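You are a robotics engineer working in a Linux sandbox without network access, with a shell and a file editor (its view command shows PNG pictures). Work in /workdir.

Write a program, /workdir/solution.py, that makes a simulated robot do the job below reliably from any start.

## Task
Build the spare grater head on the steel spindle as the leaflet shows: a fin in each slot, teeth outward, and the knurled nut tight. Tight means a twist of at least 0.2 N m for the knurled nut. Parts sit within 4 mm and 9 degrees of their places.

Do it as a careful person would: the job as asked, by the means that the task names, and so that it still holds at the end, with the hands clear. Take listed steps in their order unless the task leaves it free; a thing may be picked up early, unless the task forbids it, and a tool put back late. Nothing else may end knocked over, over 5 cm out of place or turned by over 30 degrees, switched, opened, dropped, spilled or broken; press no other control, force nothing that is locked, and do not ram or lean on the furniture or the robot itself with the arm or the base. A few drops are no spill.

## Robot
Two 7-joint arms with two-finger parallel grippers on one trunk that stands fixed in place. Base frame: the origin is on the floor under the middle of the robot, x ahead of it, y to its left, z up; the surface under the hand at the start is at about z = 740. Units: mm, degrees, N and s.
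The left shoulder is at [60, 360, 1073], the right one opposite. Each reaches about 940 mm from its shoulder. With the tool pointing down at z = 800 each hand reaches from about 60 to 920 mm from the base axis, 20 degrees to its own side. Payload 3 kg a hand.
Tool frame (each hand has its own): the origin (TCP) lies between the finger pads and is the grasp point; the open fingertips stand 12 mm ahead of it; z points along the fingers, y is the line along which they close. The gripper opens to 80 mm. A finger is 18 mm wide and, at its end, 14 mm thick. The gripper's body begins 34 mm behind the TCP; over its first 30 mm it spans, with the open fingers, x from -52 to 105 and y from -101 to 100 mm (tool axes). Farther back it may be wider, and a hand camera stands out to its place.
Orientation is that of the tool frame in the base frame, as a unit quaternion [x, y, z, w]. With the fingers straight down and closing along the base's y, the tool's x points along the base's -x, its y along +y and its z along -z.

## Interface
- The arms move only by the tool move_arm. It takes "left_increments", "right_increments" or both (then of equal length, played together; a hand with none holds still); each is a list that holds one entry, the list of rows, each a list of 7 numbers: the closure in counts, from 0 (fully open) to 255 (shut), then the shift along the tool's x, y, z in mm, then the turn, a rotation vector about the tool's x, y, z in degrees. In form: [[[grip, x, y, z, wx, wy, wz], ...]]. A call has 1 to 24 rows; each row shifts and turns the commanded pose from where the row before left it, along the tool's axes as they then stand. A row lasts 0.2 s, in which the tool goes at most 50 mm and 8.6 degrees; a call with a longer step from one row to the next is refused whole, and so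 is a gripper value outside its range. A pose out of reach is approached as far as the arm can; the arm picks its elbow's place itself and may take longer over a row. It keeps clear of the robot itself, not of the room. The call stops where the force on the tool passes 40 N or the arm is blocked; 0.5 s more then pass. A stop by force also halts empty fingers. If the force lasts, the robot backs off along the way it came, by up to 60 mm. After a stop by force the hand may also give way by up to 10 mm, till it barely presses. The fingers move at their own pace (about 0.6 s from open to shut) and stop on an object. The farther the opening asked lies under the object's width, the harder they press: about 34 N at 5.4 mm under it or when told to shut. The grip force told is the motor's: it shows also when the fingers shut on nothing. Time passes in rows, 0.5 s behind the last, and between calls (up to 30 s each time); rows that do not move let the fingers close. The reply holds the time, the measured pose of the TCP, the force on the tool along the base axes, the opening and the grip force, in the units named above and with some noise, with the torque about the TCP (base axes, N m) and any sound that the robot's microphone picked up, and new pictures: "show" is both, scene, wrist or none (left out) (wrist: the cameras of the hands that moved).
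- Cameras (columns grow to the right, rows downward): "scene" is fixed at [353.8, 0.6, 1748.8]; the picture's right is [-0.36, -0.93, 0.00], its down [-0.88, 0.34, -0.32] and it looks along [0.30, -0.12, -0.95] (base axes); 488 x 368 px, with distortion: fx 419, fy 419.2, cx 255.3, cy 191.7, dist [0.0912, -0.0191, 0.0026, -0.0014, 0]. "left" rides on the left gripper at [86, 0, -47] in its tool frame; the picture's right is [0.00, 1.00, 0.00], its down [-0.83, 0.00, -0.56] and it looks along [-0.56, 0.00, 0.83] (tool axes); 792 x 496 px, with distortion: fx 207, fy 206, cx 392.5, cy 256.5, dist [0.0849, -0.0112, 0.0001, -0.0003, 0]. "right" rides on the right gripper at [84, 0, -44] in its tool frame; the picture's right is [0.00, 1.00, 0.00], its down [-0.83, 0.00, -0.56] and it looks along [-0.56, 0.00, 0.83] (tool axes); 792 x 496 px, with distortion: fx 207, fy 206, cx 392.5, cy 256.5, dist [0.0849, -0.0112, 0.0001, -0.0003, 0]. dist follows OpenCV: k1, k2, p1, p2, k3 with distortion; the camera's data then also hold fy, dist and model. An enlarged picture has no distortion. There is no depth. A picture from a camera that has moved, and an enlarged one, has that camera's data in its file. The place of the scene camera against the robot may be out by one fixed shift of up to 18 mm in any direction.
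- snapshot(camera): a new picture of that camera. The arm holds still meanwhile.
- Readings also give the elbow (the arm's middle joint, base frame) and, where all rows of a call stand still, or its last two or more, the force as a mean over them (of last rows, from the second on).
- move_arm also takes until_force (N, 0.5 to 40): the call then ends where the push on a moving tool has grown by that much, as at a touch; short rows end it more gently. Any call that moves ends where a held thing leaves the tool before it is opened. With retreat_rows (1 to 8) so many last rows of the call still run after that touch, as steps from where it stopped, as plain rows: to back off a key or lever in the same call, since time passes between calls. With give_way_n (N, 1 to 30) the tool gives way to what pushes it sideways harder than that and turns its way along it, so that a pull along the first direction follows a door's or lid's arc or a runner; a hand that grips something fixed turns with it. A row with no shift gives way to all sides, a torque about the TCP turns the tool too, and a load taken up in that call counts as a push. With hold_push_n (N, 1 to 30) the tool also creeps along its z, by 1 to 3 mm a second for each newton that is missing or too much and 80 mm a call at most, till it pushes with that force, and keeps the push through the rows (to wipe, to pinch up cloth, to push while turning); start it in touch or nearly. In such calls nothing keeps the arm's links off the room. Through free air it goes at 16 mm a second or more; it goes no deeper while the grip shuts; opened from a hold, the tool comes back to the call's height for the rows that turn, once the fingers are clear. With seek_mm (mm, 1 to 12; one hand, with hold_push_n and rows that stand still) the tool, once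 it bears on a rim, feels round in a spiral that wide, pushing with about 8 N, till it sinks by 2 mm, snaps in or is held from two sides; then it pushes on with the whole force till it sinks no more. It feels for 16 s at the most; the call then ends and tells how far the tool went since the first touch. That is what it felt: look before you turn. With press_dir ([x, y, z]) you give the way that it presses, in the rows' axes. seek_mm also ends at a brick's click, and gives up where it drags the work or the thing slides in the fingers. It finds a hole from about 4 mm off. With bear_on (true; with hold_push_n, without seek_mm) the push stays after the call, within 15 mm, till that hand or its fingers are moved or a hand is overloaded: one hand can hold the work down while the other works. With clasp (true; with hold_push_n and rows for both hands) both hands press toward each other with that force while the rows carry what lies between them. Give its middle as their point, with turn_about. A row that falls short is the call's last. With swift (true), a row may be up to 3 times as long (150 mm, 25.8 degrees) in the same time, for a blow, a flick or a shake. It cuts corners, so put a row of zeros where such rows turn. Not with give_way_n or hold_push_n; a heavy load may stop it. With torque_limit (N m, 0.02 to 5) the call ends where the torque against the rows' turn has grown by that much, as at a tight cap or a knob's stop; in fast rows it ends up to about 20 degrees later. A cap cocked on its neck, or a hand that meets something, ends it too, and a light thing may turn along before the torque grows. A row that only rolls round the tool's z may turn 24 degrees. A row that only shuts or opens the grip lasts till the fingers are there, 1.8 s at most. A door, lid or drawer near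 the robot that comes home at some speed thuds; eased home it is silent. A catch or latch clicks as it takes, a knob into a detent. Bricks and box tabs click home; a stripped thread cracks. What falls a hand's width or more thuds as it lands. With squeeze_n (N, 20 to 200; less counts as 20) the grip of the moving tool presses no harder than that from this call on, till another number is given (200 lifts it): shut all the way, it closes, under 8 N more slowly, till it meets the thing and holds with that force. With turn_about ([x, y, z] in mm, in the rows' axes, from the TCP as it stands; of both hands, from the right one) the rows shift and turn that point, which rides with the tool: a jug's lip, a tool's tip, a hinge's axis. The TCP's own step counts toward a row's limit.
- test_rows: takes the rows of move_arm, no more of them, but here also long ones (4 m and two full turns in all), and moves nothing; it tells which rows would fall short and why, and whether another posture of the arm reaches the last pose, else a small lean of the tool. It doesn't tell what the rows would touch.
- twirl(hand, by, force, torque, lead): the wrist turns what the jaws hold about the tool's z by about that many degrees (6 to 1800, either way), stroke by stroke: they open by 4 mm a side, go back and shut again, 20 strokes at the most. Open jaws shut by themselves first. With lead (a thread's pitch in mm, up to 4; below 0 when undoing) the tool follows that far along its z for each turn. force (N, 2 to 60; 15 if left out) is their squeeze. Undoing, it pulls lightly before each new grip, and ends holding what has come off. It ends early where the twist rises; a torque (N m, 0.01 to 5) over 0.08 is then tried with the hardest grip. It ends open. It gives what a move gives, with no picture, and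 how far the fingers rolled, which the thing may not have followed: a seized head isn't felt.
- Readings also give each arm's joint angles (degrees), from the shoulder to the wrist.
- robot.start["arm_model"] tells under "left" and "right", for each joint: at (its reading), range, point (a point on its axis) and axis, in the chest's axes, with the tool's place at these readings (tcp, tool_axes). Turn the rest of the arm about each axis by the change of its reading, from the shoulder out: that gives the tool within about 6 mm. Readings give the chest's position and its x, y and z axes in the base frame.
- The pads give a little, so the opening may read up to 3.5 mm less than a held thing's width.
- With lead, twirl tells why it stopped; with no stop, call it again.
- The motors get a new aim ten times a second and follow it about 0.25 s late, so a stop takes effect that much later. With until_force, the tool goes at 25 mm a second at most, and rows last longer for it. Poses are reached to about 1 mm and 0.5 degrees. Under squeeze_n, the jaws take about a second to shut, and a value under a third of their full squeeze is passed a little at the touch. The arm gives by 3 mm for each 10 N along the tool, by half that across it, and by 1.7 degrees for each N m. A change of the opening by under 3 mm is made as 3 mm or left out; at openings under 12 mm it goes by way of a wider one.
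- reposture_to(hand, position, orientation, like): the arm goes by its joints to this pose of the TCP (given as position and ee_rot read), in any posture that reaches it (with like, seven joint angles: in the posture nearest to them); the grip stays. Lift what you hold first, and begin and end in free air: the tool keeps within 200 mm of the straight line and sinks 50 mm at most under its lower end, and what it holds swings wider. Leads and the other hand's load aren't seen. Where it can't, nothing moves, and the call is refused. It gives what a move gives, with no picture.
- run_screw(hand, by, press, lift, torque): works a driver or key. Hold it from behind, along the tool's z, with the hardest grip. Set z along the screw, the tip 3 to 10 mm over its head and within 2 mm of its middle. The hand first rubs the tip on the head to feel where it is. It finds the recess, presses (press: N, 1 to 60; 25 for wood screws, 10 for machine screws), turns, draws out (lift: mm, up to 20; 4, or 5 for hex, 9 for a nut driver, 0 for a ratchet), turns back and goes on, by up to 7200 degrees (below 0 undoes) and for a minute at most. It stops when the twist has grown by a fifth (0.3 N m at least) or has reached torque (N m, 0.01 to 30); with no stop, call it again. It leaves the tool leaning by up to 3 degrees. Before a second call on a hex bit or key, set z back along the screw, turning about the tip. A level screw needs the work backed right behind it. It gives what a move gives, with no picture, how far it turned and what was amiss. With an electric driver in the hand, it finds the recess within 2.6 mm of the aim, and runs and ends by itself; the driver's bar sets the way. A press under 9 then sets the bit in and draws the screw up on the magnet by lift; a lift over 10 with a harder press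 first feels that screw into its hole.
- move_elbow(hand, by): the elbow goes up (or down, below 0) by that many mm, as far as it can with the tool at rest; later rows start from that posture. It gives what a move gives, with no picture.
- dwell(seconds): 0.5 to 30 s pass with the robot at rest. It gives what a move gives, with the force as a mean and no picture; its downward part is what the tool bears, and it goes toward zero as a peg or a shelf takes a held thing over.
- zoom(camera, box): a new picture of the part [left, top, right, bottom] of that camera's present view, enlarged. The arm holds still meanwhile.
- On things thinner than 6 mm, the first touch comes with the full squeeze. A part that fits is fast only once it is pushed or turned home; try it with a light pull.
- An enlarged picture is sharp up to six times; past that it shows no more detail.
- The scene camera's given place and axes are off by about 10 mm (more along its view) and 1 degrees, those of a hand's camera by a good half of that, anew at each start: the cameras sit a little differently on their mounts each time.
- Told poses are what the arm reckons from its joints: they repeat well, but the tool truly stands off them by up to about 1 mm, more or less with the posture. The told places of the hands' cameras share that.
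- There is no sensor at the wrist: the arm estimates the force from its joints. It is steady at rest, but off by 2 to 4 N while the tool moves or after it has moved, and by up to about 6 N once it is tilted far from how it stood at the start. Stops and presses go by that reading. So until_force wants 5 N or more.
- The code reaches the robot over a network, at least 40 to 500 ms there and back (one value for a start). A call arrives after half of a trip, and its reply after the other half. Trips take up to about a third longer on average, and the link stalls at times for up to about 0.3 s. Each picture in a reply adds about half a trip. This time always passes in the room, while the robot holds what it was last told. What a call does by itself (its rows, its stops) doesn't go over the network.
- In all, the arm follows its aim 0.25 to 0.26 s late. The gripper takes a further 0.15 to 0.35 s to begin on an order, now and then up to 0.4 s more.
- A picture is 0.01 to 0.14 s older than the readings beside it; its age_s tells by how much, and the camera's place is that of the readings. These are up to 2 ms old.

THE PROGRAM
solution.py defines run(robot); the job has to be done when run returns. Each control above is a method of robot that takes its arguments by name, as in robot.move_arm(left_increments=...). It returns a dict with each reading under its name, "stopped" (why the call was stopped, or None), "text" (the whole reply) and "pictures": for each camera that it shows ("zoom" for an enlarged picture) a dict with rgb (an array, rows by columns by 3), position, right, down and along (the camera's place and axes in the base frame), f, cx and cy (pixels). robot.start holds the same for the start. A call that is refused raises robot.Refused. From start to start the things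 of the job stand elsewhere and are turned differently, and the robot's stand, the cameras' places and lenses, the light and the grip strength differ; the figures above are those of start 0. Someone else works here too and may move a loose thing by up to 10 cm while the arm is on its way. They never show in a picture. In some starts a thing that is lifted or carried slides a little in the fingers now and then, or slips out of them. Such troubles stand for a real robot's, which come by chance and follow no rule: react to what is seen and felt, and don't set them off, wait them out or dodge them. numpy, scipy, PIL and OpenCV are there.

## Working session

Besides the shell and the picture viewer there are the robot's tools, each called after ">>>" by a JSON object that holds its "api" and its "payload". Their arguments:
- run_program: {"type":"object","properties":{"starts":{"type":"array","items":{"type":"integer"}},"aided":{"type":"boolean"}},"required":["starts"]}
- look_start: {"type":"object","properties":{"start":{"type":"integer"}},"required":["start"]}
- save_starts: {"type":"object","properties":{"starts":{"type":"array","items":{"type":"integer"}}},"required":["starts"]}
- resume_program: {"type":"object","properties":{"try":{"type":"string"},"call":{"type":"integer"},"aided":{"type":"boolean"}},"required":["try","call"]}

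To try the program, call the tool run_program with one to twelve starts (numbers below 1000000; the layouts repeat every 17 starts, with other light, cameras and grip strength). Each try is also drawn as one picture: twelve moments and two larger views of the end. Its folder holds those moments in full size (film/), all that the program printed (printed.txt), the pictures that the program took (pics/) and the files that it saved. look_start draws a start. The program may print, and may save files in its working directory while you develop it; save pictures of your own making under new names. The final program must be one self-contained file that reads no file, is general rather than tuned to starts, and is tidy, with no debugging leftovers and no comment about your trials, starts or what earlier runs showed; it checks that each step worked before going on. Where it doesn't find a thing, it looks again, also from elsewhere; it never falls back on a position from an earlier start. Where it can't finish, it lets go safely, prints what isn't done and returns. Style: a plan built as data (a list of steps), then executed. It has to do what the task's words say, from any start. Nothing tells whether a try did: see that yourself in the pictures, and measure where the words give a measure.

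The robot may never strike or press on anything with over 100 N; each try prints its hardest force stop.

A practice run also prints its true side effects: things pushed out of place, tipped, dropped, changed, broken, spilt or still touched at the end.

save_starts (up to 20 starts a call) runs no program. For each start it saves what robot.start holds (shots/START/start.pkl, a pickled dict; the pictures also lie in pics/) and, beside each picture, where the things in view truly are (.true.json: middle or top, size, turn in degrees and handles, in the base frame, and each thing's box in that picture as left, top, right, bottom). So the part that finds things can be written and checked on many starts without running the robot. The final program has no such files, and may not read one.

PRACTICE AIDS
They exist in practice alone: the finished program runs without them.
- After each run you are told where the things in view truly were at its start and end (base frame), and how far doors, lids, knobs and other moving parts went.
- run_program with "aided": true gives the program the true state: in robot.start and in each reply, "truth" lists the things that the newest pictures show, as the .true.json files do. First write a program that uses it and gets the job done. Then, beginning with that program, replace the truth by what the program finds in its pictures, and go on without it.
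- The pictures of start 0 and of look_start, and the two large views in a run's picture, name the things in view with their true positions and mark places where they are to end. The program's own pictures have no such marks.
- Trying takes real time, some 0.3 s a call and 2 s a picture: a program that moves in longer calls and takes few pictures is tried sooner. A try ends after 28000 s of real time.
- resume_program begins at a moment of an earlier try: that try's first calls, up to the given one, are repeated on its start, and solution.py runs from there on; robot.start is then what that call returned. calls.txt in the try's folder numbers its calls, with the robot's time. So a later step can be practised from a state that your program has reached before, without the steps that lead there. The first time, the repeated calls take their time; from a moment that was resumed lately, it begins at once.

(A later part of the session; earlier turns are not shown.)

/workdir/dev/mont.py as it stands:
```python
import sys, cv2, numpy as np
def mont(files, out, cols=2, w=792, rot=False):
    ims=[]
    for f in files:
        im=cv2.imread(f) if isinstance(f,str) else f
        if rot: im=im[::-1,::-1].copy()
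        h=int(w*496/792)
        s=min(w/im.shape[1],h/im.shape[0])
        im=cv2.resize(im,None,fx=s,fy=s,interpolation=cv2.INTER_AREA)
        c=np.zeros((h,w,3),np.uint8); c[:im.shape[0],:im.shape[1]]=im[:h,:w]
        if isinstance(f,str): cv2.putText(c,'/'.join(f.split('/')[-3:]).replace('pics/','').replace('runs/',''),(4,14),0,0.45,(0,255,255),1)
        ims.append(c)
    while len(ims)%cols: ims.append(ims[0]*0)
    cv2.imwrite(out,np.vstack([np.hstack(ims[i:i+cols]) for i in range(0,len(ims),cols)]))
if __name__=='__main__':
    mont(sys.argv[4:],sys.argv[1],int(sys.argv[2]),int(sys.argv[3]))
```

```bash
cd /workdir; cat dev/src/h_job.py; cat dev/rec.py dev/build.sh dev/sum.py dev/ed.py
```

```text
# ---------------------------------------------------------------- the steps

def spiral(pitch, rings):
    """Offsets to try, the nearest first."""
    return [pitch * ring * heading(turn) for ring in range(rings + 1)
            for turn in np.linspace(0, 360, max(1, 6 * ring), endpoint=False)]


def around(place, radius, top, bottom=0):
    return carry(place, lattice((-radius, -radius, bottom), (radius, radius, top), 200))


class Job(Cell):
    SURVEY = {'right': ((520, -260, 1080, 0, 20), (760, -220, 1080, 120, 25)),
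              'left': ((520, 120, 1080, 0, 20), (760, 120, 1080, -120, 25))}
    FIN_BULK = lattice((0, -1, 0), (26, 1, 56))
    FIN_OFFSETS = sorted(product(np.arange(-3, 5) * 1.3 + 0.4, (-0.8, 0, 0.8)), key=lambda o: abs(o[0]) + 4 * abs(o[1]))

    # ------------------------------------------------------------ getting to know the place

    def find_cameras(self):
        """Finds where each camera sits on its hand, from how it sees the finger pads."""
        for hand in self.hands:
            self.park(hand)
        for hand in self.hands:
            views = []
            for opening in (24, 80):
                hand.jaws(opening)
                views.insert(0, hand.zoom(carry(hand.tool, lattice((-14, -opening / 2 - 22, -14), (14, opening / 2 + 22, 18), 200))))
                keep('pads', views[0])  #DEV

            def scene(numbers, count=2):
                return [(view, pads(view.opening), inverse(hand.told_mount @ nudge(numbers))) for view in views[:count]]

            start = max(([0, 0, depth, 0, 0, 0] for depth in range(-33, 34, 3)),
                        key=lambda numbers: Sight(*scene(numbers)[0]).hunt(110)[1])
            numbers, _ = fit(lambda numbers: scene(numbers, 1), start, [6, 6, 4, 0.3, 0.3, 0.3], hunt=110)
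            numbers, share = fit(scene, numbers, [6, 6, 4, 0.4, 0.4, 0.4], hunt=20)
            log('pads', hand.side, numbers, share)  #DEV
            if share < 0.4:
                raise Trouble(f'the {hand.side} camera does not show the finger pads')
            hand.mount, hand.pad_views = hand.told_mount @ nudge(numbers), views

    def survey(self):
        """Looks over the whole table from four places, other ones each time."""
        shift = 30 * heading(110 * self.bench.surveys) * (self.bench.surveys > 0)
        self.bench.surveys += 1
        views = []
        for hand in self.hands[::-1]:
            hand.jaws(80)
            for pose in self.SURVEY[hand.side]:
                self.travel(hand, np.add(pose, [*shift, 0, 0]))
                views.append(hand.snapshot())
                keep('survey', views[-1])  #DEV
        self.bench.read(views)
        log('survey', {getattr(k, 'name', k): np.round([*v[:3, 3], yaw_of(v)], 1).tolist() for k, v in self.bench.places.items()})  #DEV

    def find_spindle(self):
        """Looks at the spindle's stand from several sides, which also settles the cameras' places."""
        for hand in self.hands:
            stand = self.bench.place_of('stand')
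            views = []
            for turn, lean, back in ((-65, 0, 222), (0, -8, 294), (65, 0, 222), (10, 0, 130)):
                ways = [Way(hand, [pose_for(stand[:3, 3] - back * heading(yaw) + [0, 0, 277], hand.mount[:3, 3], yaw, lean)],
                            finger_points(80, 80), rank)
                        for rank, yaw in enumerate(bearing(stand[:3, 3] - hand.shoulder) + np.linspace(turn, turn / 2, 4))]
                with suppress(NoWay):
                    self.travel(hand, self.choose(ways, self.bench.heights(), "a view of the spindle's stand").poses[0])
                    views.append(hand.zoom(around(stand, 48, 32)))
                    keep('foot', views[-1])  #DEV

            def scene(numbers):
                mount = hand.mount @ nudge(numbers[:6])
                return ([(view, pads(view.opening), inverse(mount)) for view in hand.pad_views]
                        + [(view, STAND_SHAPE, inverse(view.tool @ mount) @ frame(numbers[6:9] + astray, numbers[9]))
                           for view, astray in zip(views, numbers[10:].reshape(-1, 3))])

            start = np.r_[np.zeros(6), stand[:3, 3], yaw_of(stand), np.zeros(3 * len(views))]
            numbers, share = fit(scene, start, np.r_[3, 3, 3, 0.7, 0.7, 0.7, 5, 5, 3, 3, np.full(3 * len(views), 0.4)], hunt=40)
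            log('stand', hand.side, numbers[:10], share, len(views))  #DEV
            if share < 0.35 or len(views) < 2:
                del self.bench.places['stand']
                raise Trouble("the spindle's stand is not where it seemed to be")
            hand.mount = hand.mount @ nudge(numbers[:6])
            self.bench.places['stand'] = frame(numbers[6:9], numbers[9])
            self.bench.table = numbers[8]

    # ------------------------------------------------------------ the round parts

    def on_spindle(self, height):
        return self.bench.places['stand'] @ frame((0, 0, height))

    @staticmethod
    def grasp_pose(part, place, yaw, lean):
        """The fingers' pose round a part, with its axis through the middle of the pads."""
        pose = pose_for(place[:3, 3], (0, 0, 5), yaw, lean)
        return raised(pose, place[2, 3] + part.toe - carry(tool_frame(pose), finger_points(0, 0))[:, 2].min())

    def grasp_way(self, hand, part, place, yaw, lean):
        pose, width = self.grasp_pose(part, place, yaw, lean), 2 * part.shape.radius
        return Way(hand, [raised(pose, 90), raised(pose, 35), pose], finger_points(width + 14, width), abs(lean))

    def mounting_ways(self, hand, hold, yaws):
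        """Two places to see the spindle's end from, then above it and down on it."""
        part = hold.thing
        for yaw in yaws:
            above, down = (hold.pose(self.on_spindle(height)[:3, 3], yaw) for height in (TIP + 4, part.let_go))
            looks = [above + [*(0.7 * above[4] * heading(yaw) + side * heading(yaw + 90) + [0, 0, 12]), 0, 0] for side in (-40, 40)]
            yield Way(hand, [*looks, above, down], finger_points(2 * part.shape.radius + 12, 2 * part.shape.radius))

    def mounting_grips(self, part):
        """The pairs of a hand and a lean with which a part can go on the spindle."""
        heights, grips = self.bench.heights(['spindle', part]), []
        for hand, lean in product(self.hands, part.leans):
            hold = Hold.of(part, self.grasp_pose(part, frame(), 0, lean), frame(), None)
            ways = self.mounting_ways(hand, hold, hand.yaws(self.on_spindle(0)[:3, 3], 15))
            if any(self.clearance(way, heights) for way in ways):
                grips.append((hand, lean))
        return grips

    def grasp_ways(self, part, grips):
        place = self.bench.place_of(part)
        return [self.grasp_way(hand, part, place, yaw, lean) for hand, lean in grips
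                for yaw in hand.yaws(place[:3, 3], 5) if self.bench.fingers_fit(part, yaw)]

    def take(self, part, grips):
        """Picks a part up with one of these pairs of a hand and a lean."""
        for _ in range(3):
            place, heights = self.bench.place_of(part), self.bench.heights([part])
            way = self.choose(self.grasp_ways(part, grips), heights, f'the {part.name}')
            hand, room = way.hand, min(4, self.clearance(way, heights))
            hand.jaws(2 * part.shape.radius + 14)
            self.travel(hand, way.poses[0])
            self.bench.places[part] = place = self.look_closely(hand, part, place, way.poses[:2])
            way = self.grasp_way(hand, part, place, *way.poses[0][3:])
            if self.clearance(way, heights) >= room:
                break
        else:
            raise Trouble(f'there is no room round the {part.name}')
        hand.go(raised(way.poses[-1], 26), shift=12)
        if not hand.sink(26, shift=4):
            raise Trouble(f'the fingers met something on their way to the {part.name}')
        bulk = np.vstack([disc(part.shape.radius) + [0, 0, z] for z in (0, part.shape.height)])
        self.shut_on(hand, Hold.of(part, hand.measured_pose, place, bulk), 2 * part.shape.radius - 1.5, 2)
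        del self.bench.places[part]
        hand.rise(20, shift=10)
        return hand

    def set_down(self, hand):
        """Puts what a hand holds on a free part of the table."""
        hold = hand.hold
        ways = [Way(hand, [hold.pose(spot + [0, 0, 14], yaw)], np.vstack([finger_points(80, 0), hold.points]), rank, spot)
                for rank, spot in enumerate(self.bench.free_spots()) for yaw in hand.yaws(spot, 30)]
        way = self.choose(ways, self.bench.heights(), 'a free place')
        self.travel(hand, way.poses[0])
        hand.sink(16)
        self.bench.places[hold.thing] = frame(way.thing)
        hand.release(min(80, hand.opening + 16))
        hand.rise(40)

    def shift(self, part):
        self.set_down(self.busy_hand() or self.take(part, list(product(self.hands, range(-30, 41, 10)))))

    def make_room(self, part):
        """Shifts a part to a free place if the growing head would keep the hands from it."""
        heights = self.bench.foreseen(part).heights([part])
        if self.busy_hand() or max(self.clearance(way, heights) for way in self.grasp_ways(part, self.mounting_grips(part))) < 6:
            self.shift(part)

    def fetch(self, part):
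        """Picks a part up so that it can go on the spindle; where that takes more room, shifts it first."""
        grips = self.mounting_grips(part)
        try:
            return self.take(part, grips)
        except NoWay:
            if part.toe < 0:
                raise
        self.shift(part)
        return self.take(part, grips)

    def look_closely(self, hand, part, place, poses):
        views = []
        for pose in poses:
            hand.go(pose)
            views.append(hand.zoom(around(place, part.shape.radius + 10, part.shape.height + 5, -5)))
            keep('find ' + part.name, views[-1], guess=place)  #DEV
        place, _ = measure(views, part.shape, place, [8, 8, 2, 0.01], hunt=90)
        if part.keyed:
            place = max((place @ frame(yaw=turn) for turn in range(0, 90, 2)), key=lambda turned: sum(
                Sight(view, part.shape, inverse(view.camera) @ turned).hunt(2)[1] for view in views))
        place, share = measure(views, part.shape, place, [2, 2, 1, 2], hunt=0)
        log('found', part.name, place[:3, 3], yaw_of(place), share)  #DEV
        if share < 0.45:
            raise Trouble(f'the {part.name} is not where it was')
        return place

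    @staticmethod
    def shut_on(hand, hold, width, within):
        opening = hand.opening
        hand.jaws(0)
        log('shut', hand.opening, hand.reading[hand.side + '_gripper_force'], hold.numbers, hand.tool[:3, 3], hand.reading['clock'])  #DEV
        if abs(hand.opening - width) > within:
            hand.jaws(opening)
            raise Trouble('the fingers did not shut on the part')
        hand.hold = hold

    def look_at_hold(self, hand, shape, spread):
        """Finds how the thing sits in the fingers now."""
        hold = hand.hold
        view = hand.zoom((carry(hand.tool, hold.points)[:, None] + around(frame(), 4, 4, -4)).reshape(-1, 3))
        keep('hold ' + getattr(hold.thing, 'name', 'fin'), view, hold=hold.numbers)  #DEV
        numbers, share = fit(lambda n: [(view, shape, inverse(hand.mount) @ Hold.frame_for(n))], hold.numbers, spread, hunt=40)
        log('hold', numbers - hold.numbers, share, hand.opening)  #DEV
        return numbers, share

    def thread(self, hand):
        """Takes the held part down the spindle."""
        hold, part = hand.hold, hand.hold.thing
        stand = self.on_spindle(0)
        yaws = hand.yaws(stand[:3, 3], 90, yaw_of(stand) - hold.numbers[4]) if part.keyed else hand.yaws(stand[:3, 3], 15)
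        way = self.choose(self.mounting_ways(hand, hold, yaws), self.bench.heights(['spindle']), 'the spindle')
        self.travel(hand, way.poses[0])
        lowest = max([TIP - 50] + [p.seat + p.shape.height for p in self.bench.mounted] + [132] * bool(self.bench.filled))
        views = []
        for pose in way.poses[:2]:
            hand.go(pose)
            views.append(hand.zoom(around(stand, 14, TIP + 6, TIP - 35)))
            keep('tip ' + part.name, views[-1], guess=stand)  #DEV
        axis, share = measure(views, spindle_shape(lowest + 1), stand, [1, 1, 1, 0.01])
        log('tip', axis[:3, 3] - stand[:3, 3], share)  #DEV
        hand.go(way.poses[2])
        hold.numbers, share = self.look_at_hold(hand, part.shape, [2, 0.1, 1.5, 4, 3])
        if share < 0.3 or part is NUT and (abs(hold.numbers[0]) > 1.8 or abs(hold.numbers[3]) > 2.5):
            self.set_down(hand)
            raise Trouble(f'the {part.name} does not sit right in the fingers')
        yaw = way.poses[2][3]
        yaw += wrap(yaw_of(stand) - yaw - hold.numbers[4], 90) * part.keyed
        height = TIP + 3
        for offset in spiral(0.7, 2):
            hand.settle(hold.pose(carry(axis, (0, 0, height)) + offset, yaw), hold.numbers[:3], 1.5 * (height > TIP))
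            hand.sink(height - part.let_go + 1.5)
            height = (hand.tool @ hold.frame)[2, 3] - axis[2, 3]
            log('down', offset, (hand.tool @ hold.frame - axis)[:2, 3], height, bool(hand.reading['stopped']), hand.reading[hand.side + '_wrist_force'])  #DEV
            if height < part.let_go + 1.5:
                return
            keep('stuck ' + part.name, hand.zoom(around(hand.tool @ hold.frame, part.shape.radius + 5, 25, -10)))  #DEV
            height += 2
            hand.rise(2)
        hand.rise(TIP + 10 - height)
        raise Trouble(f'the {part.name} does not go down the spindle')

    def check_seated(self, hand, part):
        """Lets go of a part, draws back and sees whether it lies on its seat."""
        seat = self.on_spindle(part.seat)
        turn = yaw_of(hand.tool @ hand.hold.frame) - yaw_of(seat)
        hand.release(2 * part.shape.radius + 10)
        hand.rise(20, shift=10)
        hand.go(raised(hand.pose, max(10, seat[2, 3] + 70 - hand.pose[2])))
        view = hand.zoom(around(seat, part.shape.radius + 5, part.shape.height + 12))
        keep('seat ' + part.name, view, guess=seat)  #DEV
        place, share = measure([view], part.shape, seat @ frame(yaw=turn), [0.7, 0.7, 4, 4], hunt=60)
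        log('seat', part.name, place[:3, 3] - seat[:3, 3], yaw_of(place), share)  #DEV
        self.bench.mounted.append(part)
        return place

    def mount(self, part):
        hand = self.busy_hand() or self.fetch(part)
        self.thread(hand)
        place = self.check_seated(hand, part)
        if part is HUB:
            self.bench.hub = place @ frame(yaw=-90 * round(yaw_of(place) / 90))

    def screw_on(self, part):
        hand = self.busy_hand() or self.fetch(part)
        self.thread(hand)
        for _ in range(8):
            hand.reading = self.robot.twirl(hand=hand.side, by=1800, lead=1.0, torque=0.3, force=15)
            log('twirl', hand.tool[:3, 3], hand.opening, hand.reading['text'].split('chest axes')[-1][50:])  #DEV
            if 'rose to the torque' in hand.reading['text'] or 'too hard' in hand.reading['text']:
                break
        hand.resync()
        self.check_seated(hand, part)

    def busy_hand(self):
        return next((hand for hand in self.hands if hand.hold), None)

    # ------------------------------------------------------------ the fins

    @staticmethod
    def fin_ways(hand, place, lean, lifts, opening, **more):
        """The hand on a fin's toothed side, with the fingers on its outer top."""
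        point = carry(place, (21.5, 0, 41 + lean / 2))
        for yaw in hand.yaws(point, 360, yaw_of(place) - 180):
            yield Way(hand, [np.r_[point + [0, 0, lift], yaw, lean] for lift in lifts], finger_points(opening, 0), **more)

    def slot(self, angle):
        return self.bench.hub @ frame(yaw=angle) @ FIN_IN_HUB

    def take_fin(self, angle):
        ways = [way for hand in self.hands for lean in (0, 3, 6, 9)
                for way in self.fin_ways(hand, self.slot(angle), lean, (50, 0), 8, rank=lean + (hand.side == 'left'))]
        way = self.choose(ways, self.bench.heights(['spindle']), 'the slot')
        hand, lean = way.hand, way.poses[0][4]
        holder = self.bench.place_of('holder')
        places = {fin: holder @ HOLDER_SLOTS[fin] for fin in self.bench.fins}
        way = self.choose([way for fin, place in places.items()
                           for way in self.fin_ways(hand, place, lean, (75, 25, 0), 14, thing=fin, rank=-hand.outward * place[1, 3])],
                          self.bench.heights(['fins']), 'a fin')
        fin = way.thing
        hand.jaws(14)
        self.travel(hand, way.poses[0])
        views = []
        for pose in way.poses[:2]:
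            hand.go(pose)
            views.append(hand.zoom(carry(places[fin], lattice((-12, -35, -4), (36, 35, 58), 200))))
            keep('find fin', views[-1], guess=holder, fin=fin)  #DEV
        both = Flat(HOLDER_EDGES, moved(HOLDER_SLOTS[fin], fin_shape(11).marks))
        holder, share = measure(views, both, holder, [4, 4, 0.7, 1.5], hunt=50)
        place, fin_share = measure(views, fin_shape(11), holder @ HOLDER_SLOTS[fin], [0.4, 0.4, 0.2, 0.3], hunt=0)
        log('fin', fin, holder[:3, 3], yaw_of(holder), share, (inverse(holder @ HOLDER_SLOTS[fin]) @ place)[:3, 3], fin_share)  #DEV
        if share < 0.35:
            raise Trouble('the fin holder is not where it was')
        self.bench.places['holder'] = holder
        pose = next(self.fin_ways(hand, place, lean, (23,), 14)).poses[0]
        hand.settle(pose)
        if not hand.sink(23, shift=4):
            raise Trouble('the fingers met something on their way to a fin')
        self.shut_on(hand, Hold.of(fin, hand.measured_pose, place, self.FIN_BULK), 1.5, 0.9)
        hand.rise(14, shift=5)
        return hand

    def insert_fin(self, angle):
        hand = self.busy_hand() or self.take_fin(angle)
        hold = hand.hold

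        def pose(lift, offset=(0, 0)):
            slot = self.slot(angle)
            yaw = min(hand.yaws(slot[:3, 3], 360, yaw_of(slot) - hold.numbers[4]), default=hand.pose[3])
            return hold.pose(carry(slot, (*offset, lift)), yaw)

        self.travel(hand, pose(50))
        views = []
        for lift in (50, 20):
            hand.go(pose(lift))
            views.append(hand.zoom(around(self.bench.hub, 29, 15)))
            keep('hub for fin', views[-1], guess=self.bench.hub, angle=angle, hold=hold.numbers)  #DEV
        hub, share = measure(views, HUB_SHAPE, self.bench.hub, [1, 1, 0.7, 2], hunt=20)
        log('hub', angle, (inverse(self.bench.hub @ frame(yaw=angle)) @ hub)[:3, 3], hub[:3, 3], yaw_of(hub), share)  #DEV
        self.bench.hub = hub
        lift = 17
        for offset in self.FIN_OFFSETS:
            hand.settle(pose(lift, offset), hold.numbers[:3])
            hand.sink(lift + 1, shift=1.5)
            depth = (hand.tool @ hold.frame)[2, 3] - self.slot(angle)[2, 3]
            log('down', offset, (inverse(self.slot(angle)) @ hand.tool @ hold.frame)[:3, 3], bool(hand.reading['stopped']), hand.reading[hand.side + '_wrist_force'])  #DEV
            if depth < 7:
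                break
            keep('stuck fin', hand.zoom(around(self.bench.hub, 29, 15)))  #DEV
            lift = max(depth, 10) + 2
            hand.rise(lift - depth)
        else:
            raise Trouble('the fin does not go into its slot')
        self.bench.fins.remove(hold.thing)
        hand.release(8)
        hand.rise(25, shift=10)
        self.bench.filled.append(angle)
        view = hand.zoom(carry(self.slot(angle), lattice((-12, -20, 0), (30, 20, 60), 200)))
        keep('seat fin', view, guess=self.slot(angle))  #DEV
        place, share = measure([view], fin_shape(11), self.slot(angle), [0.5, 0.5, 2, 2], hunt=20)
        log('seat fin', (inverse(self.slot(angle)) @ place)[:3, 3], share)  #DEV

    # ------------------------------------------------------------ ending

    def withdraw(self):
        for hand in self.hands:
            self.park(hand)

    def recover(self):
        for hand in self.hands:
            hand.resync()
            log('recover', hand.side, hand.pose, hand.opening, hand.hold is not None)  #DEV
            keep('recover', hand.snapshot())  #DEV
            if hand.hold and hand.opening < 0.6:
                hand.hold = None
        if not self.busy_hand():
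            self.survey()


# ---------------------------------------------------------------- the plan

PLAN = [('find the cameras', Job.find_cameras),
        ('look over the table', Job.survey),
        ('find the spindle', Job.find_spindle),
        ('make room round the knurled nut', Job.make_room, NUT),
        ('make room round the nose cap', Job.make_room, CAP),
        ('put on the brass plate', Job.mount, PLATE),
        ('put on the slotted hub', Job.mount, HUB),
        *((f'put a fin in the slot at {angle} degrees', Job.insert_fin, angle) for angle in SLOT_ANGLES),
        ('put on the nose cap', Job.mount, CAP),
        ('put on the red washer', Job.mount, WASHER),
        ('screw the knurled nut tight', Job.screw_on, NUT),
        ('take the hands away', Job.withdraw)]
TRIES = 3


def run(robot):
    job = Job(robot)
    for index, (name, action, *arguments) in enumerate(PLAN):
        log('==', name)  #DEV
        for attempt in range(TRIES):
            try:
                if attempt:
                    job.recover()
                action(job, *arguments)
                break
            except (Trouble, robot.Refused) as trouble:
                print(f'Could not {name}: {trouble}.')
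                log(f'TROUBLE {name}: {trouble}.')  #DEV
        else:
            print('Not done:', '; '.join(step[0] for step in PLAN[index:]))
            return
    print('The grater head is built.')


# ---- dev only: records every view and a log
import pickle, traceback, time
np.set_printoptions(precision=2, suppress=True, linewidth=250)
REC, LOG, TRUTH = [], [], [None]
def log(*a):
    LOG.append(' '.join('%.2f' % x if isinstance(x, float) else str(x).replace('\n', ' / ') for x in a))
def keep(tag, v, **kw):
    ok, buf = cv2.imencode('.png', v.rgb)
    L = v.lens
    REC.append(dict(tag=tag, side=v.hand.side, png=buf, tool=v.tool, opening=v.opening, told_mount=v.hand.told_mount, mount=v.hand.mount,
                    f=L.focal, c=L.centre, dist=L.distortion, line=len(LOG), truth=TRUTH[0], **kw))
    return v
class Spy:
    def __init__(s, r): s.r = r; s.n = 0
    def __getattr__(s, k):
        a = getattr(s.r, k)
        if k in ('start', 'Refused'): return a
        def f(**kw):
            o = a(**kw); s.n += 1
            if k in ('zoom', 'snapshot'): TRUTH[0] = o.get('truth')
            tail = o.get('text', '').split('chest axes')[-1][50:]
            odd = {q: o[q] for q in o if 'sound' in q and o[q]}
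            if k == 'move_arm' and ((o.get('stopped') and 'until_force' not in kw) or odd): log('!! call', s.n, o.get('stopped'), odd, tail[:300])
            return o
        return f
_run = run
def run(robot):
    try: _run(Spy(robot))
    except Exception: log('CRASH', traceback.format_exc()); print(traceback.format_exc()[-600:])
    finally:
        log('cpu', time.process_time())
        pickle.dump(REC, open('rec.pkl', 'wb')); open('log.txt', 'w').write('\n'.join(LOG) + '\n')
#!/bin/bash
cd /workdir
if [ "$1" = final ]; then cat dev/src/*.py | grep -v '#DEV$' > solution.py; else cat dev/src/*.py dev/rec.py > solution.py; fi
python3 -m py_compile solution.py && wc -l solution.py
import sys,glob,re
for d in sorted(glob.glob(f'/workdir/runs/{sys.argv[1]}_start*')):
    L=open(d+'/log.txt').read().split('\n'); print('##',d.split('/')[-1],'lifts',sum(l.startswith('shut') for l in L),'downs',sum(l.startswith('down') for l in L),L[-2][:20])
    step=last=''
    for l in L:
        if l.startswith('=='): step=l[3:]
        if l.startswith('shut'): last=l
        if l.startswith('SLIP'): print('  ',l,'| from',last[last.rindex('['):])
        if l.startswith(('TROUBLE','CRASH')) or l.startswith('!!') and 'left the tool' not in l: print('  ',l[:150] if l[0]!='C' else l[-300:])
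        if l.startswith('hold'):
            v=[float(x) for x in re.search(r'\[(.*?)\]',l)[1].split()]
            if max(abs(v[0]),abs(v[2]))>1.6 or abs(v[3])>2: print('   slid?',step,l)
        if l.startswith('seat') and (float(l.split()[-1])<0.4 or abs(float(re.search(r'\[(.*?)\]',l)[1].split()[2]))>2): print('   seat?',step,l)
        if l.startswith('twirl') and 'strokes' in l and 'call it again' not in l and len(sys.argv)>2: print('  ',l[:260])
def sub(p,a,b,n=1):
    s=open('/workdir/dev/src/'+p).read(); assert s.count(a)==n,(p,a,s.count(a)); open('/workdir/dev/src/'+p,'w').write(s.replace(a,b))
def between(p,a,z,b):
    s=open('/workdir/dev/src/'+p).read(); assert s.count(a)==1,(p,a,s.count(a)); i=s.index(a); j=s.index(z,i) if z else len(s)
    open('/workdir/dev/src/'+p,'w').write(s[:i]+b+s[j:])
```

```bash
cd /workdir; python3 dev/sum.py 022 t; ls runs | tail -20
```

```text
## 022_start12 lifts 15 downs 23 cpu 55.53
   TROUBLE put on the slotted hub: the slotted hub is not where it was.
   seat? put a fin in the slot at 90 degrees seat fin [ 0.05  0.49 -0.95] 0.29
   seat? put a fin in the slot at 45 degrees seat fin [0.03 0.98 0.56] 0.23
   seat? put a fin in the slot at 225 degrees seat fin [ 0.16  0.23 -2.98] 0.83
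   seat? put a fin in the slot at 315 degrees seat fin [-0.08 -1.1   4.25] 0.64
   seat? put on the red washer seat red washer [-0.81 -0.49  2.35] -4.92 0.86
   TROUBLE screw the knurled nut tight: the knurled nut does not sit right in the fingers.
   slid? screw the knurled nut tight hold [-2.09 -0.02  0.56  0.21  0.01] 0.59 25.60
   twirl [634.4 -95.7 911.8] 40.70 0]] / fingers rolled: 1010.0 / strokes: 7
   twirl [634.8 -96.5 909.5] 40.70 0]] / fingers rolled: 900.0 / strokes: 6
   twirl [635.3 -96.  908.5] 40.70 0]] / fingers rolled: 286.0 / strokes: 4 / stopped: the twist at the wrist rose to the torque asked for
   seat? screw the knurled nut tight seat knurled nut [-0.51 -1.4   2.18] -173.31 0.67
## 022_start13 lifts 13 downs 21 cpu 53.28
   seat? put on the brass plate seat brass plate [1.03 0.09 2.05] -124.99 0.89
   TROUBLE put on the slotted hub: the slotted hub is not where it was.
   TROUBLE put on the slotted hub: the slotted hub is not where it was.
   seat? put a fin in the slot at 0 degrees seat fin [ 0.06  1.05 -1.9 ] 0.24
   seat? put a fin in the slot at 270 degrees seat fin [-0.17 -0.76  3.3 ] 0.77
   seat? put a fin in the slot at 45 degrees seat fin [ 0.21  1.17 -0.73] 0.27
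   seat? put a fin in the slot at 315 degrees seat fin [-0.11 -0.7   2.29] 0.38
   seat? put on the red washer seat red washer [-1.38 -0.19  2.29] -50.42 0.83
   twirl [ 634.4 -144.1  908.6] 41.50 0]] / fingers rolled: 950.0 / strokes: 6
   twirl [ 634.3 -144.8  905.1] 41.30 0]] / fingers rolled: 900.0 / strokes: 6
   twirl [ 634.  -145.4  902.7] 40.60 0]] / fingers rolled: 900.0 / strokes: 6
   twirl [ 635.  -144.6  900.9] 40.70 0]] / fingers rolled: 900.0 / strokes: 6
   twirl [ 634.8 -144.7  899.6] 41.90 0]] / fingers rolled: 283.0 / strokes: 4 / stopped: the twist at the wrist rose to the torque asked for
## 022_start14 lifts 13 downs 18 cpu 44.25
   TROUBLE put on the slotted hub: the slotted hub is not where it was.
   seat? put a fin in the slot at 135 degrees seat fin [ 0.06  0.7  -1.1 ] 0.26
   seat? put a fin in the slot at 315 degrees seat fin [ 0.08 -0.34 -0.69] 0.33
   twirl [684.8 -44.9 906.8] 40.90 0]] / fingers rolled: 1020.0 / strokes: 7
   twirl [684.6 -44.1 904.4] 40.90 0]] / fingers rolled: 900.0 / strokes: 6
   twirl [684.8 -45.1 903.4] 40.90 0]] / fingers rolled: 677.0 / strokes: 6
   twirl [684.4 -44.  903.5] 41.20 0]] / fingers rolled: 940.0 / strokes: 6
   twirl [684.4 -45.  903.3] 41.50 0]] / fingers rolled: 910.0 / strokes: 6
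   twirl [684.9 -44.5 903.4] 41.20 0]] / fingers rolled: 801.0 / strokes: 7 / stopped: the twist at the wrist rose to the torque asked for
## 022_start15 lifts 13 downs 18 cpu 36.66
   seat? put a fin in the slot at 90 degrees seat fin [-0.11 -0.97  1.76] 0.31
   seat? put a fin in the slot at 180 degrees seat fin [ 0.19 -1.11  0.27] 0.37
   seat? put a fin in the slot at 315 degrees seat fin [-0.21 -0.51  3.71] 0.44
   twirl [685.6 -45.5 908.8] 40.80 0]] / fingers rolled: 1010.0 / strokes: 7
   twirl [684.7 -45.3 906. ] 40.80 0]] / fingers rolled: 910.0 / strokes: 6
   twirl [684.7 -45.4 904.9] 40.20 0]] / fingers rolled: 241.0 / strokes: 5 / stopped: the twist at the wrist rose to the torque asked for
   seat? screw the knurled nut tight seat knurled nut [0.34 0.59 2.42] 134.84 0.64
## 022_start16 lifts 12 downs 12 cpu 31.97
   seat? put a fin in the slot at 270 degrees seat fin [0.   1.17 0.08] 0.15
   seat? put a fin in the slot at 225 degrees seat fin [-0.06 -0.74  1.26] 0.29
   TROUBLE put on the red washer: there is no clear way to the spindle.
   TROUBLE put on the red washer: there is no clear way to the spindle.
   TROUBLE put on the red washer: there is no clear way to the spindle.
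## 022_start3 lifts 6 downs 6 cpu 37.67
   slid? put on the slotted hub hold [ 1.96 -0.01 -0.62 -0.77 -0.09] 0.85 55.40
   TROUBLE put a fin in the slot at 45 degrees: there is no clear way to the slot.
   TROUBLE put a fin in the slot at 45 degrees: there is no clear way to the slot.
   TROUBLE put a fin in the slot at 45 degrees: there is no clear way to the slot.
015_start0
015_start1
016_start1
017_start0
017_start13
017_start9
018_start0
018_start13
018_start7
018_start9
019_start16
019_start7
020_start16
021_start16
022_start12
022_start13
022_start14
022_start15
022_start16
022_start3
```

```bash
cd /workdir; ls runs/022_start12 | head -20; for s in 12 13 14 15; do echo "## $s"; grep -A40 "== screw" runs/022_start$s/log.txt | cut -c1-200 | grep -v settle | head -24; done
```

```text
calls.txt
film
film.png
log.txt
pics
printed.txt
rec.pkl
solution.py
## 12
== screw the knurled nut tight
chose the knurled nut right [ 602.   -332.    755.89  -85.      0.  ] clear 10 of 64 strain 0.86
at right [ 602.   -332.    845.89  -85.      0.  ] [29.7, 23.0, -26.4, 128.0, 18.5, 32.7, 74.4] 803.20
found knurled nut [ 602.47 -330.24  740.83] 0.00 0.54
shut 25.60 31.70 [ 6.57  0.   16.96 -0.08 84.81] [ 603.7 -336.8  757.6] 809.50
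chose the spindle right [642.28 -94.24 911.37   0.    -0.08] clear 16 of 20 strain 0.80
at right [ 642.22 -134.24  931.37    0.     -0.08] [31.3, 22.5, -11.3, 109.9, 5.5, 48.3, 17.3] 816.50
tip [-0.31 -1.54 -0.26] 0.41
hold [-0.01  0.04 -0.36  0.52 -0.  ] 0.62 25.60
chose a free place right [ 606.68 -330.04  770.95    0.      0.44] clear 16 of 81 strain 0.84
at right [ 606.68 -330.04  770.95    0.      0.44] [16.8, 32.3, -12.7, 125.1, 15.9, 24.6, -8.6] 824.00
TROUBLE screw the knurled nut tight: the knurled nut does not sit right in the fingers.
recover right [ 607.8  -336.9   795.2     0.12    0.46] 41.60 False
recover left [ 470.2   369.6  1100.8    -0.23    0.34] 31.50 False
at left [ 497.02  100.72 1080.      0.     20.  ] [8.1, 3.5, 19.5, 110.7, 7.8, 83.7, 25.8] 835.50
at left [ 737.02  100.72 1080.   -120.     25.  ] [11.8, 33.9, 22.0, 72.8, -37.9, 78.6, -80.6] 842.10
at right [ 497.02 -279.28 1080.      0.     20.  ] [26.1, -6.3, -16.6, 121.6, 1.8, 84.1, 9.4] 851.50
at right [ 737.02 -239.28 1080.    120.     25.  ] [22.0, 21.1, -7.5, 91.8, -24.0, 62.7, -94.7] 856.80
  peaks pine [0.94, 0.23]
  peaks walnut [0.87, 0.3, 0.28]
  peaks white [0.91, 0.49, 0.37]
  peaks gold [0.92]
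survey {'stand': [635.7, -94.2, 740.4, 0.1], 'holder': [510.0, -102.0, 740.4, 180.0], 'rest': [680.0, 50.0, 740.4, -14.0], 'drain disc': [676.0, 184.0, 740.4, -0.0], 'knurled nut': [600.0, -338.0, 740
chose the knurled nut right [ 600.   -338.    755.89  120.      0.  ] clear 10 of 64 strain 0.86
## 13
== screw the knurled nut tight
chose the knurled nut right [764.   -60.   755.18 -80.     0.  ] clear 10 of 12 strain 0.96
at right [764.   -60.   845.18 -80.     0.  ] [27.6, 55.2, -7.0, 67.1, 7.1, 58.1, 100.0] 898.10
found knurled nut [762.99 -59.88 740.53] -0.37 0.58
shut 26.30 32.40 [-0.82  0.   16.46  0.25 79.81] [760.7 -59.4 756.7] 905.10
chose the spindle right [ 634.27 -143.67  910.15  -60.      0.25] clear 16 of 21 strain 0.80
at right [ 599.72 -163.82  930.15  -60.      0.25] [26.5, 14.8, -6.7, 121.6, 3.5, 43.8, 77.8] 910.40
tip [0.35 0.1  0.86] 0.58
hold [-0.94  0.02 -0.03  0.11 -0.02] 0.61 26.30
down [ 0.  0. -0.] [-0.22  0.21] 154.31 False [-2.0, 0.0, 3.1]
twirl [ 634.4 -144.1  908.6] 41.50 0]] / fingers rolled: 950.0 / strokes: 6
twirl [ 634.3 -144.8  905.1] 41.30 0]] / fingers rolled: 900.0 / strokes: 6
twirl [ 634.  -145.4  902.7] 40.60 0]] / fingers rolled: 900.0 / strokes: 6
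twirl [ 635.  -144.6  900.9] 40.70 0]] / fingers rolled: 900.0 / strokes: 6
twirl [ 634.8 -144.7  899.6] 41.90 0]] / fingers rolled: 283.0 / strokes: 4 / stopped: the twist at the wrist rose to the torque asked for
seat knurled nut [0.12 0.43 1.61] 40.60 0.61
== take the hands away
cpu 53.28
## 14
== screw the knurled nut tight
chose the knurled nut right [ 656.   -308.    755.79  125.      0.  ] clear 10 of 63 strain 0.82
at right [ 656.   -308.    845.79  125.      0.  ] [12.2, 27.9, -7.1, 116.6, 6.1, 35.7, -124.1] 874.10
found knurled nut [ 656.52 -306.28  740.89] -0.01 0.76
shut 25.80 22.60 [   0.47    0.     13.71   -0.16 -124.88] [ 657.6 -304.9  755. ] 881.50
chose the spindle right [684.78 -45.09 908.01  30.    -0.16] clear 16 of 21 strain 0.86
at right [704.69 -79.79 928.01  30.    -0.16] [35.6, 36.7, -15.1, 88.2, 11.1, 56.4, -12.8] 889.60
tip [0.13 0.26 0.23] 0.62
hold [-1.57  0.02  1.05  0.5  -0.01] 0.67 25.80
down [ 0.  0. -0.] [0.05 0.01] 154.31 False [0.4, -1.1, 6.0]
twirl [684.8 -44.9 906.8] 40.90 0]] / fingers rolled: 1020.0 / strokes: 7
twirl [684.6 -44.1 904.4] 40.90 0]] / fingers rolled: 900.0 / strokes: 6
twirl [684.8 -45.1 903.4] 40.90 0]] / fingers rolled: 677.0 / strokes: 6
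twirl [684.4 -44.  903.5] 41.20 0]] / fingers rolled: 940.0 / strokes: 6
twirl [684.4 -45.  903.3] 41.50 0]] / fingers rolled: 910.0 / strokes: 6
twirl [684.9 -44.5 903.4] 41.20 0]] / fingers rolled: 801.0 / strokes: 7 / stopped: the twist at the wrist rose to the torque asked for
seat knurled nut [-0.22  0.74  0.51] -154.15 0.69
== take the hands away
cpu 44.25
## 15
== screw the knurled nut tight
elbow -66.58 -65.37
elbow 60.28 33.16
chose the knurled nut right [ 708.  -274.   755.5  -70.     0. ] clear 10 of 64 strain 0.80
elbow 60.48 31.73
at right [ 708.  -274.   845.5  -70.     0. ] [18.9, 35.9, -12.4, 102.9, 10.6, 42.5, 70.7] 801.90
found knurled nut [ 708.21 -274.84  740.71] 0.00 0.62
shut 25.60 33.10 [ 0.33  0.   15.89  0.03 70.21] [ 708.2 -275.3  756.5] 809.70
chose the spindle right [684.96 -45.34 909.31  30.     0.03] clear 16 of 21 strain 0.86
at right [704.98 -79.97 929.31  30.     0.03] [19.6, 35.7, 4.8, 88.1, -3.7, 56.5, -4.5] 819.10
tip [1.05 1.51 0.45] 0.57
hold [-0.09 -0.02  0.09  0.41  0.  ] 0.63 25.60
down [ 0.  0. -0.] [ 0.34 -0.11] 155.15 True [-0.4, -0.2, 0.5]
twirl [685.6 -45.5 908.8] 40.80 0]] / fingers rolled: 1010.0 / strokes: 7
twirl [684.7 -45.3 906. ] 40.80 0]] / fingers rolled: 910.0 / strokes: 6
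twirl [684.7 -45.4 904.9] 40.20 0]] / fingers rolled: 241.0 / strokes: 5 / stopped: the twist at the wrist rose to the torque asked for
seat knurled nut [0.34 0.59 2.42] 134.84 0.64
== take the hands away
cpu 36.66
```

```bash
cd /workdir; for s in 12 13 14; do echo "## $s"; sed -n '/== put on the slotted hub/,/== put a fin in the slot at 0/p' runs/022_start$s/log.txt | cut -c1-260 | grep -E "found|TROUBLE|survey|chose"; grep -m1 "^survey" runs/022_start$s/log.txt; done
```

```text
## 12
chose the slotted hub right [394.46 -81.33 757.27 120.    38.  ] clear 6 of 13 strain 0.79
found slotted hub [394.61 -85.45 739.9 ] 36.17 0.44
TROUBLE put on the slotted hub: the slotted hub is not where it was.
survey {'stand': [635.7, -94.2, 740.4, 0.1], 'holder': [510.0, -98.0, 740.4, 180.0], 'rest': [680.0, 52.0, 740.4, -14.0], 'drain disc': [676.0, 184.0, 740.4, -0.0], 'slotted hub': [396.0, -84.0, 740.4, -0.0], 'nose cap': [382.0, -216.0, 740.4, -0.0], 'red wash
chose the slotted hub right [394.46 -81.33 757.66 120.    38.  ] clear 10 of 26 strain 0.79
found slotted hub [394.98 -85.74 740.22] 36.16 0.68
chose the spindle right [636.14 -90.17 839.47  84.29  37.72] clear 16 of 1 strain 0.95
survey {'holder': [508.0, -96.0, 740.0, 180.0], 'stand': [636.0, -96.0, 740.0, -0.0], 'rest': [678.0, 52.0, 740.0, -14.0], 'drain disc': [674.0, 186.0, 740.0, -0.0], 'brass plate': [716.0, 46.0, 758.0, -0.0], 'slotted hub': [396.0, -84.0, 740.0, -0.0], 'nose cap': [382.0, -218.0, 740.0, -0.0], 'red washer': [640.0, 66.0, 758.0, -0.0], 'knurled nut': [652.0, -206.0, 740.0, -0.0]}
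## 13
chose the slotted hub right [ 654.27 -269.07  757.27  -85.     38.  ] clear 10 of 43 strain 0.79
found slotted hub [ 653.41 -267.85  738.98] 60.00 0.39
TROUBLE put on the slotted hub: the slotted hub is not where it was.
survey {'stand': [634.6, -144.3, 739.7, 0.2], 'holder': [480.0, -146.0, 739.7, 176.0], 'rest': [662.0, 16.0, 739.7, 2.0], 'drain disc': [674.0, 138.0, 739.7, -0.0], 'slotted hub': [654.0, -266.0, 739.7, -0.0], 'nose cap': [734.0, -142.0, 739.7, -0.0], 'red was
chose the slotted hub right [ 654.27 -269.07  756.95  -85.     38.  ] clear 10 of 42 strain 0.79
found slotted hub [ 653.1  -267.28  739.43] 59.90 0.35
TROUBLE put on the slotted hub: the slotted hub is not where it was.
survey {'stand': [634.6, -144.3, 739.7, 0.2], 'holder': [480.0, -146.0, 739.7, 176.0], 'rest': [662.0, 14.0, 739.7, 2.0], 'drain disc': [674.0, 138.0, 739.7, -0.0], 'slotted hub': [654.0, -266.0, 739.7, -0.0], 'nose cap': [732.0, -142.0, 739.7, -0.0], 'red was
chose the slotted hub right [ 654.27 -269.07  756.95  -85.     38.  ] clear 10 of 42 strain 0.79
found slotted hub [ 653.3  -267.53  739.21] 59.95 0.83
chose the spindle right [ 632.85 -141.78  837.58  125.24   38.  ] clear 16 of 3 strain 0.81
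survey {'holder': [482.0, -144.0, 740.0, 176.0], 'stand': [636.0, -144.0, 740.0, -0.0], 'rest': [662.0, 18.0, 740.0, 2.0], 'drain disc': [674.0, 138.0, 740.0, -0.0], 'brass plate': [700.0, 14.0, 758.0, -0.0], 'slotted hub': [654.0, -266.0, 740.0, -0.0], 'nose cap': [734.0, -140.0, 740.0, -0.0], 'red washer': [620.0, 18.0, 758.0, -0.0], 'knurled nut': [762.0, -60.0, 740.0, -0.0]}
## 14
chose the slotted hub right [ 711.47 -173.03  757.27 -100.     38.  ] clear 2 of 1 strain 0.90
found slotted hub [ 712.57 -169.73  738.66] 49.22 0.01
TROUBLE put on the slotted hub: the slotted hub is not where it was.
survey {'stand': [684.4, -45.3, 740.3, 0.1], 'holder': [560.0, -102.0, 740.3, 172.0], 'rest': [712.0, 102.0, 740.3, -10.0], 'drain disc': [722.0, 236.0, 740.3, -0.0], 'slotted hub': [658.0, -170.0, 740.3, -0.0], 'nose cap': [734.0, -292.0, 740.3, -0.0], 'red w
chose the slotted hub right [ 659.05 -172.89  757.56  -70.     38.  ] clear 10 of 28 strain 0.81
found slotted hub [ 659.02 -170.98  739.6 ] 47.36 0.64
chose the spindle right [681.54 -43.83 838.89 152.67  37.86] clear 16 of 1 strain 0.91
survey {'holder': [560.0, -102.0, 740.0, 172.0], 'stand': [684.0, -46.0, 740.0, -0.0], 'rest': [712.0, 100.0, 740.0, -10.0], 'drain disc': [722.0, 236.0, 740.0, -0.0], 'brass plate': [754.0, 98.0, 758.0, -0.0], 'slotted hub': [712.0, -170.0, 740.0, -0.0], 'nose cap': [734.0, -292.0, 740.0, -0.0], 'red washer': [676.0, 114.0, 758.0, -0.0], 'knurled nut': [656.0, -308.0, 740.0, -0.0]}
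```

```bash
cd /workdir; cat dev/pics.py dev/lib.py dev/show.sh; python3 dev/pics.py runs/022_start13 "find slotted hub" 2 600; echo
```

```text
from lib import *
V,H,T=views(sys.argv[1],True)
ims=[label(bgr(v),v.tag+' '+v.hand.side[0]) for v in V if v.tag.startswith(tuple(sys.argv[2].split(',')))]
sl=slice(*[int(a) if a else None for a in (sys.argv[5] if len(sys.argv)>5 else ':').split(':')])
print(len(ims)); mont(ims[sl],'tmp/m.png',int(sys.argv[3]),int(sys.argv[4]))
import sys, pickle, glob, numpy as np, cv2, importlib.util, os
sys.path.insert(0, '/workdir/dev')
from mont import mont
np.set_printoptions(precision=2, suppress=True, linewidth=170)
def load_src():
    g = {}
    for f in sorted(glob.glob('/workdir/dev/src/*.py')):
        exec(compile(open(f).read(), f, 'exec'), g)
    return g
import types
_m = types.ModuleType('sol'); sys.modules['sol'] = _m
for _f in sorted(glob.glob('/workdir/dev/src/*.py')):
    exec(compile(open(_f).read(), _f, 'exec'), _m.__dict__)
S = _m; _m.log = lambda *a: None
globals().update({k: v for k, v in _m.__dict__.items() if not k.startswith('__')})
class FakeHand:
    pass
def views(run, use_mount=False):
    REC = pickle.load(open(f'{run}/rec.pkl', 'rb')); hands = {}; out = []; T = None
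    for r in REC:
        if 'png' not in r:
            if r['tag'] == 'truth': T = r['T']
            continue
        if r['side'] not in hands:
            h = hands[r['side']] = FakeHand(); h.side = r['side']; h.told_mount = r['told_mount']; h.mount = r['told_mount']
        h = hands[r['side']]; h.opening = r['opening']
        if use_mount: h.mount = r['mount']
        C = r['tool'] @ h.told_mount
        pic = dict(rgb=cv2.imdecode(r['png'], 1), position=C[:3, 3], right=C[:3, 0], down=C[:3, 1], along=C[:3, 2], f=r['f'][0], fy=r['f'][1], cx=r['c'][0], cy=r['c'][1], dist=r['dist'])
        v = S.View(h, pic); v.tag = r['tag']; v.rec = r; out.append(v)
    return out, hands, T
def bgr(v): return v.rgb[:, :, ::-1].copy()
def dots(im, uv, col=(0, 0, 255), r=1):
    for u, v in uv:
        if abs(u) < 5000 and abs(v) < 5000: cv2.circle(im, (int(round(u * 4)), int(round(v * 4))), int(4 * r), col, -1, cv2.LINE_AA, 2)
    return im
def label(im, t):
    im = np.ascontiguousarray(im); cv2.putText(im, t, (4, 22), 0, 0.75, (0, 255, 255), 2); return im
#!/bin/bash
# compact log view: show.sh RUN [from-pattern] [n]
grep -v '^   settle\|^at \|^  peaks\|^elbow\|^survey\|^chose\|^recover' /workdir/runs/$1/log.txt | cut -c1-170 | sed -n "/${2:-.}/,\$p" | head -${3:-60}
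6
```

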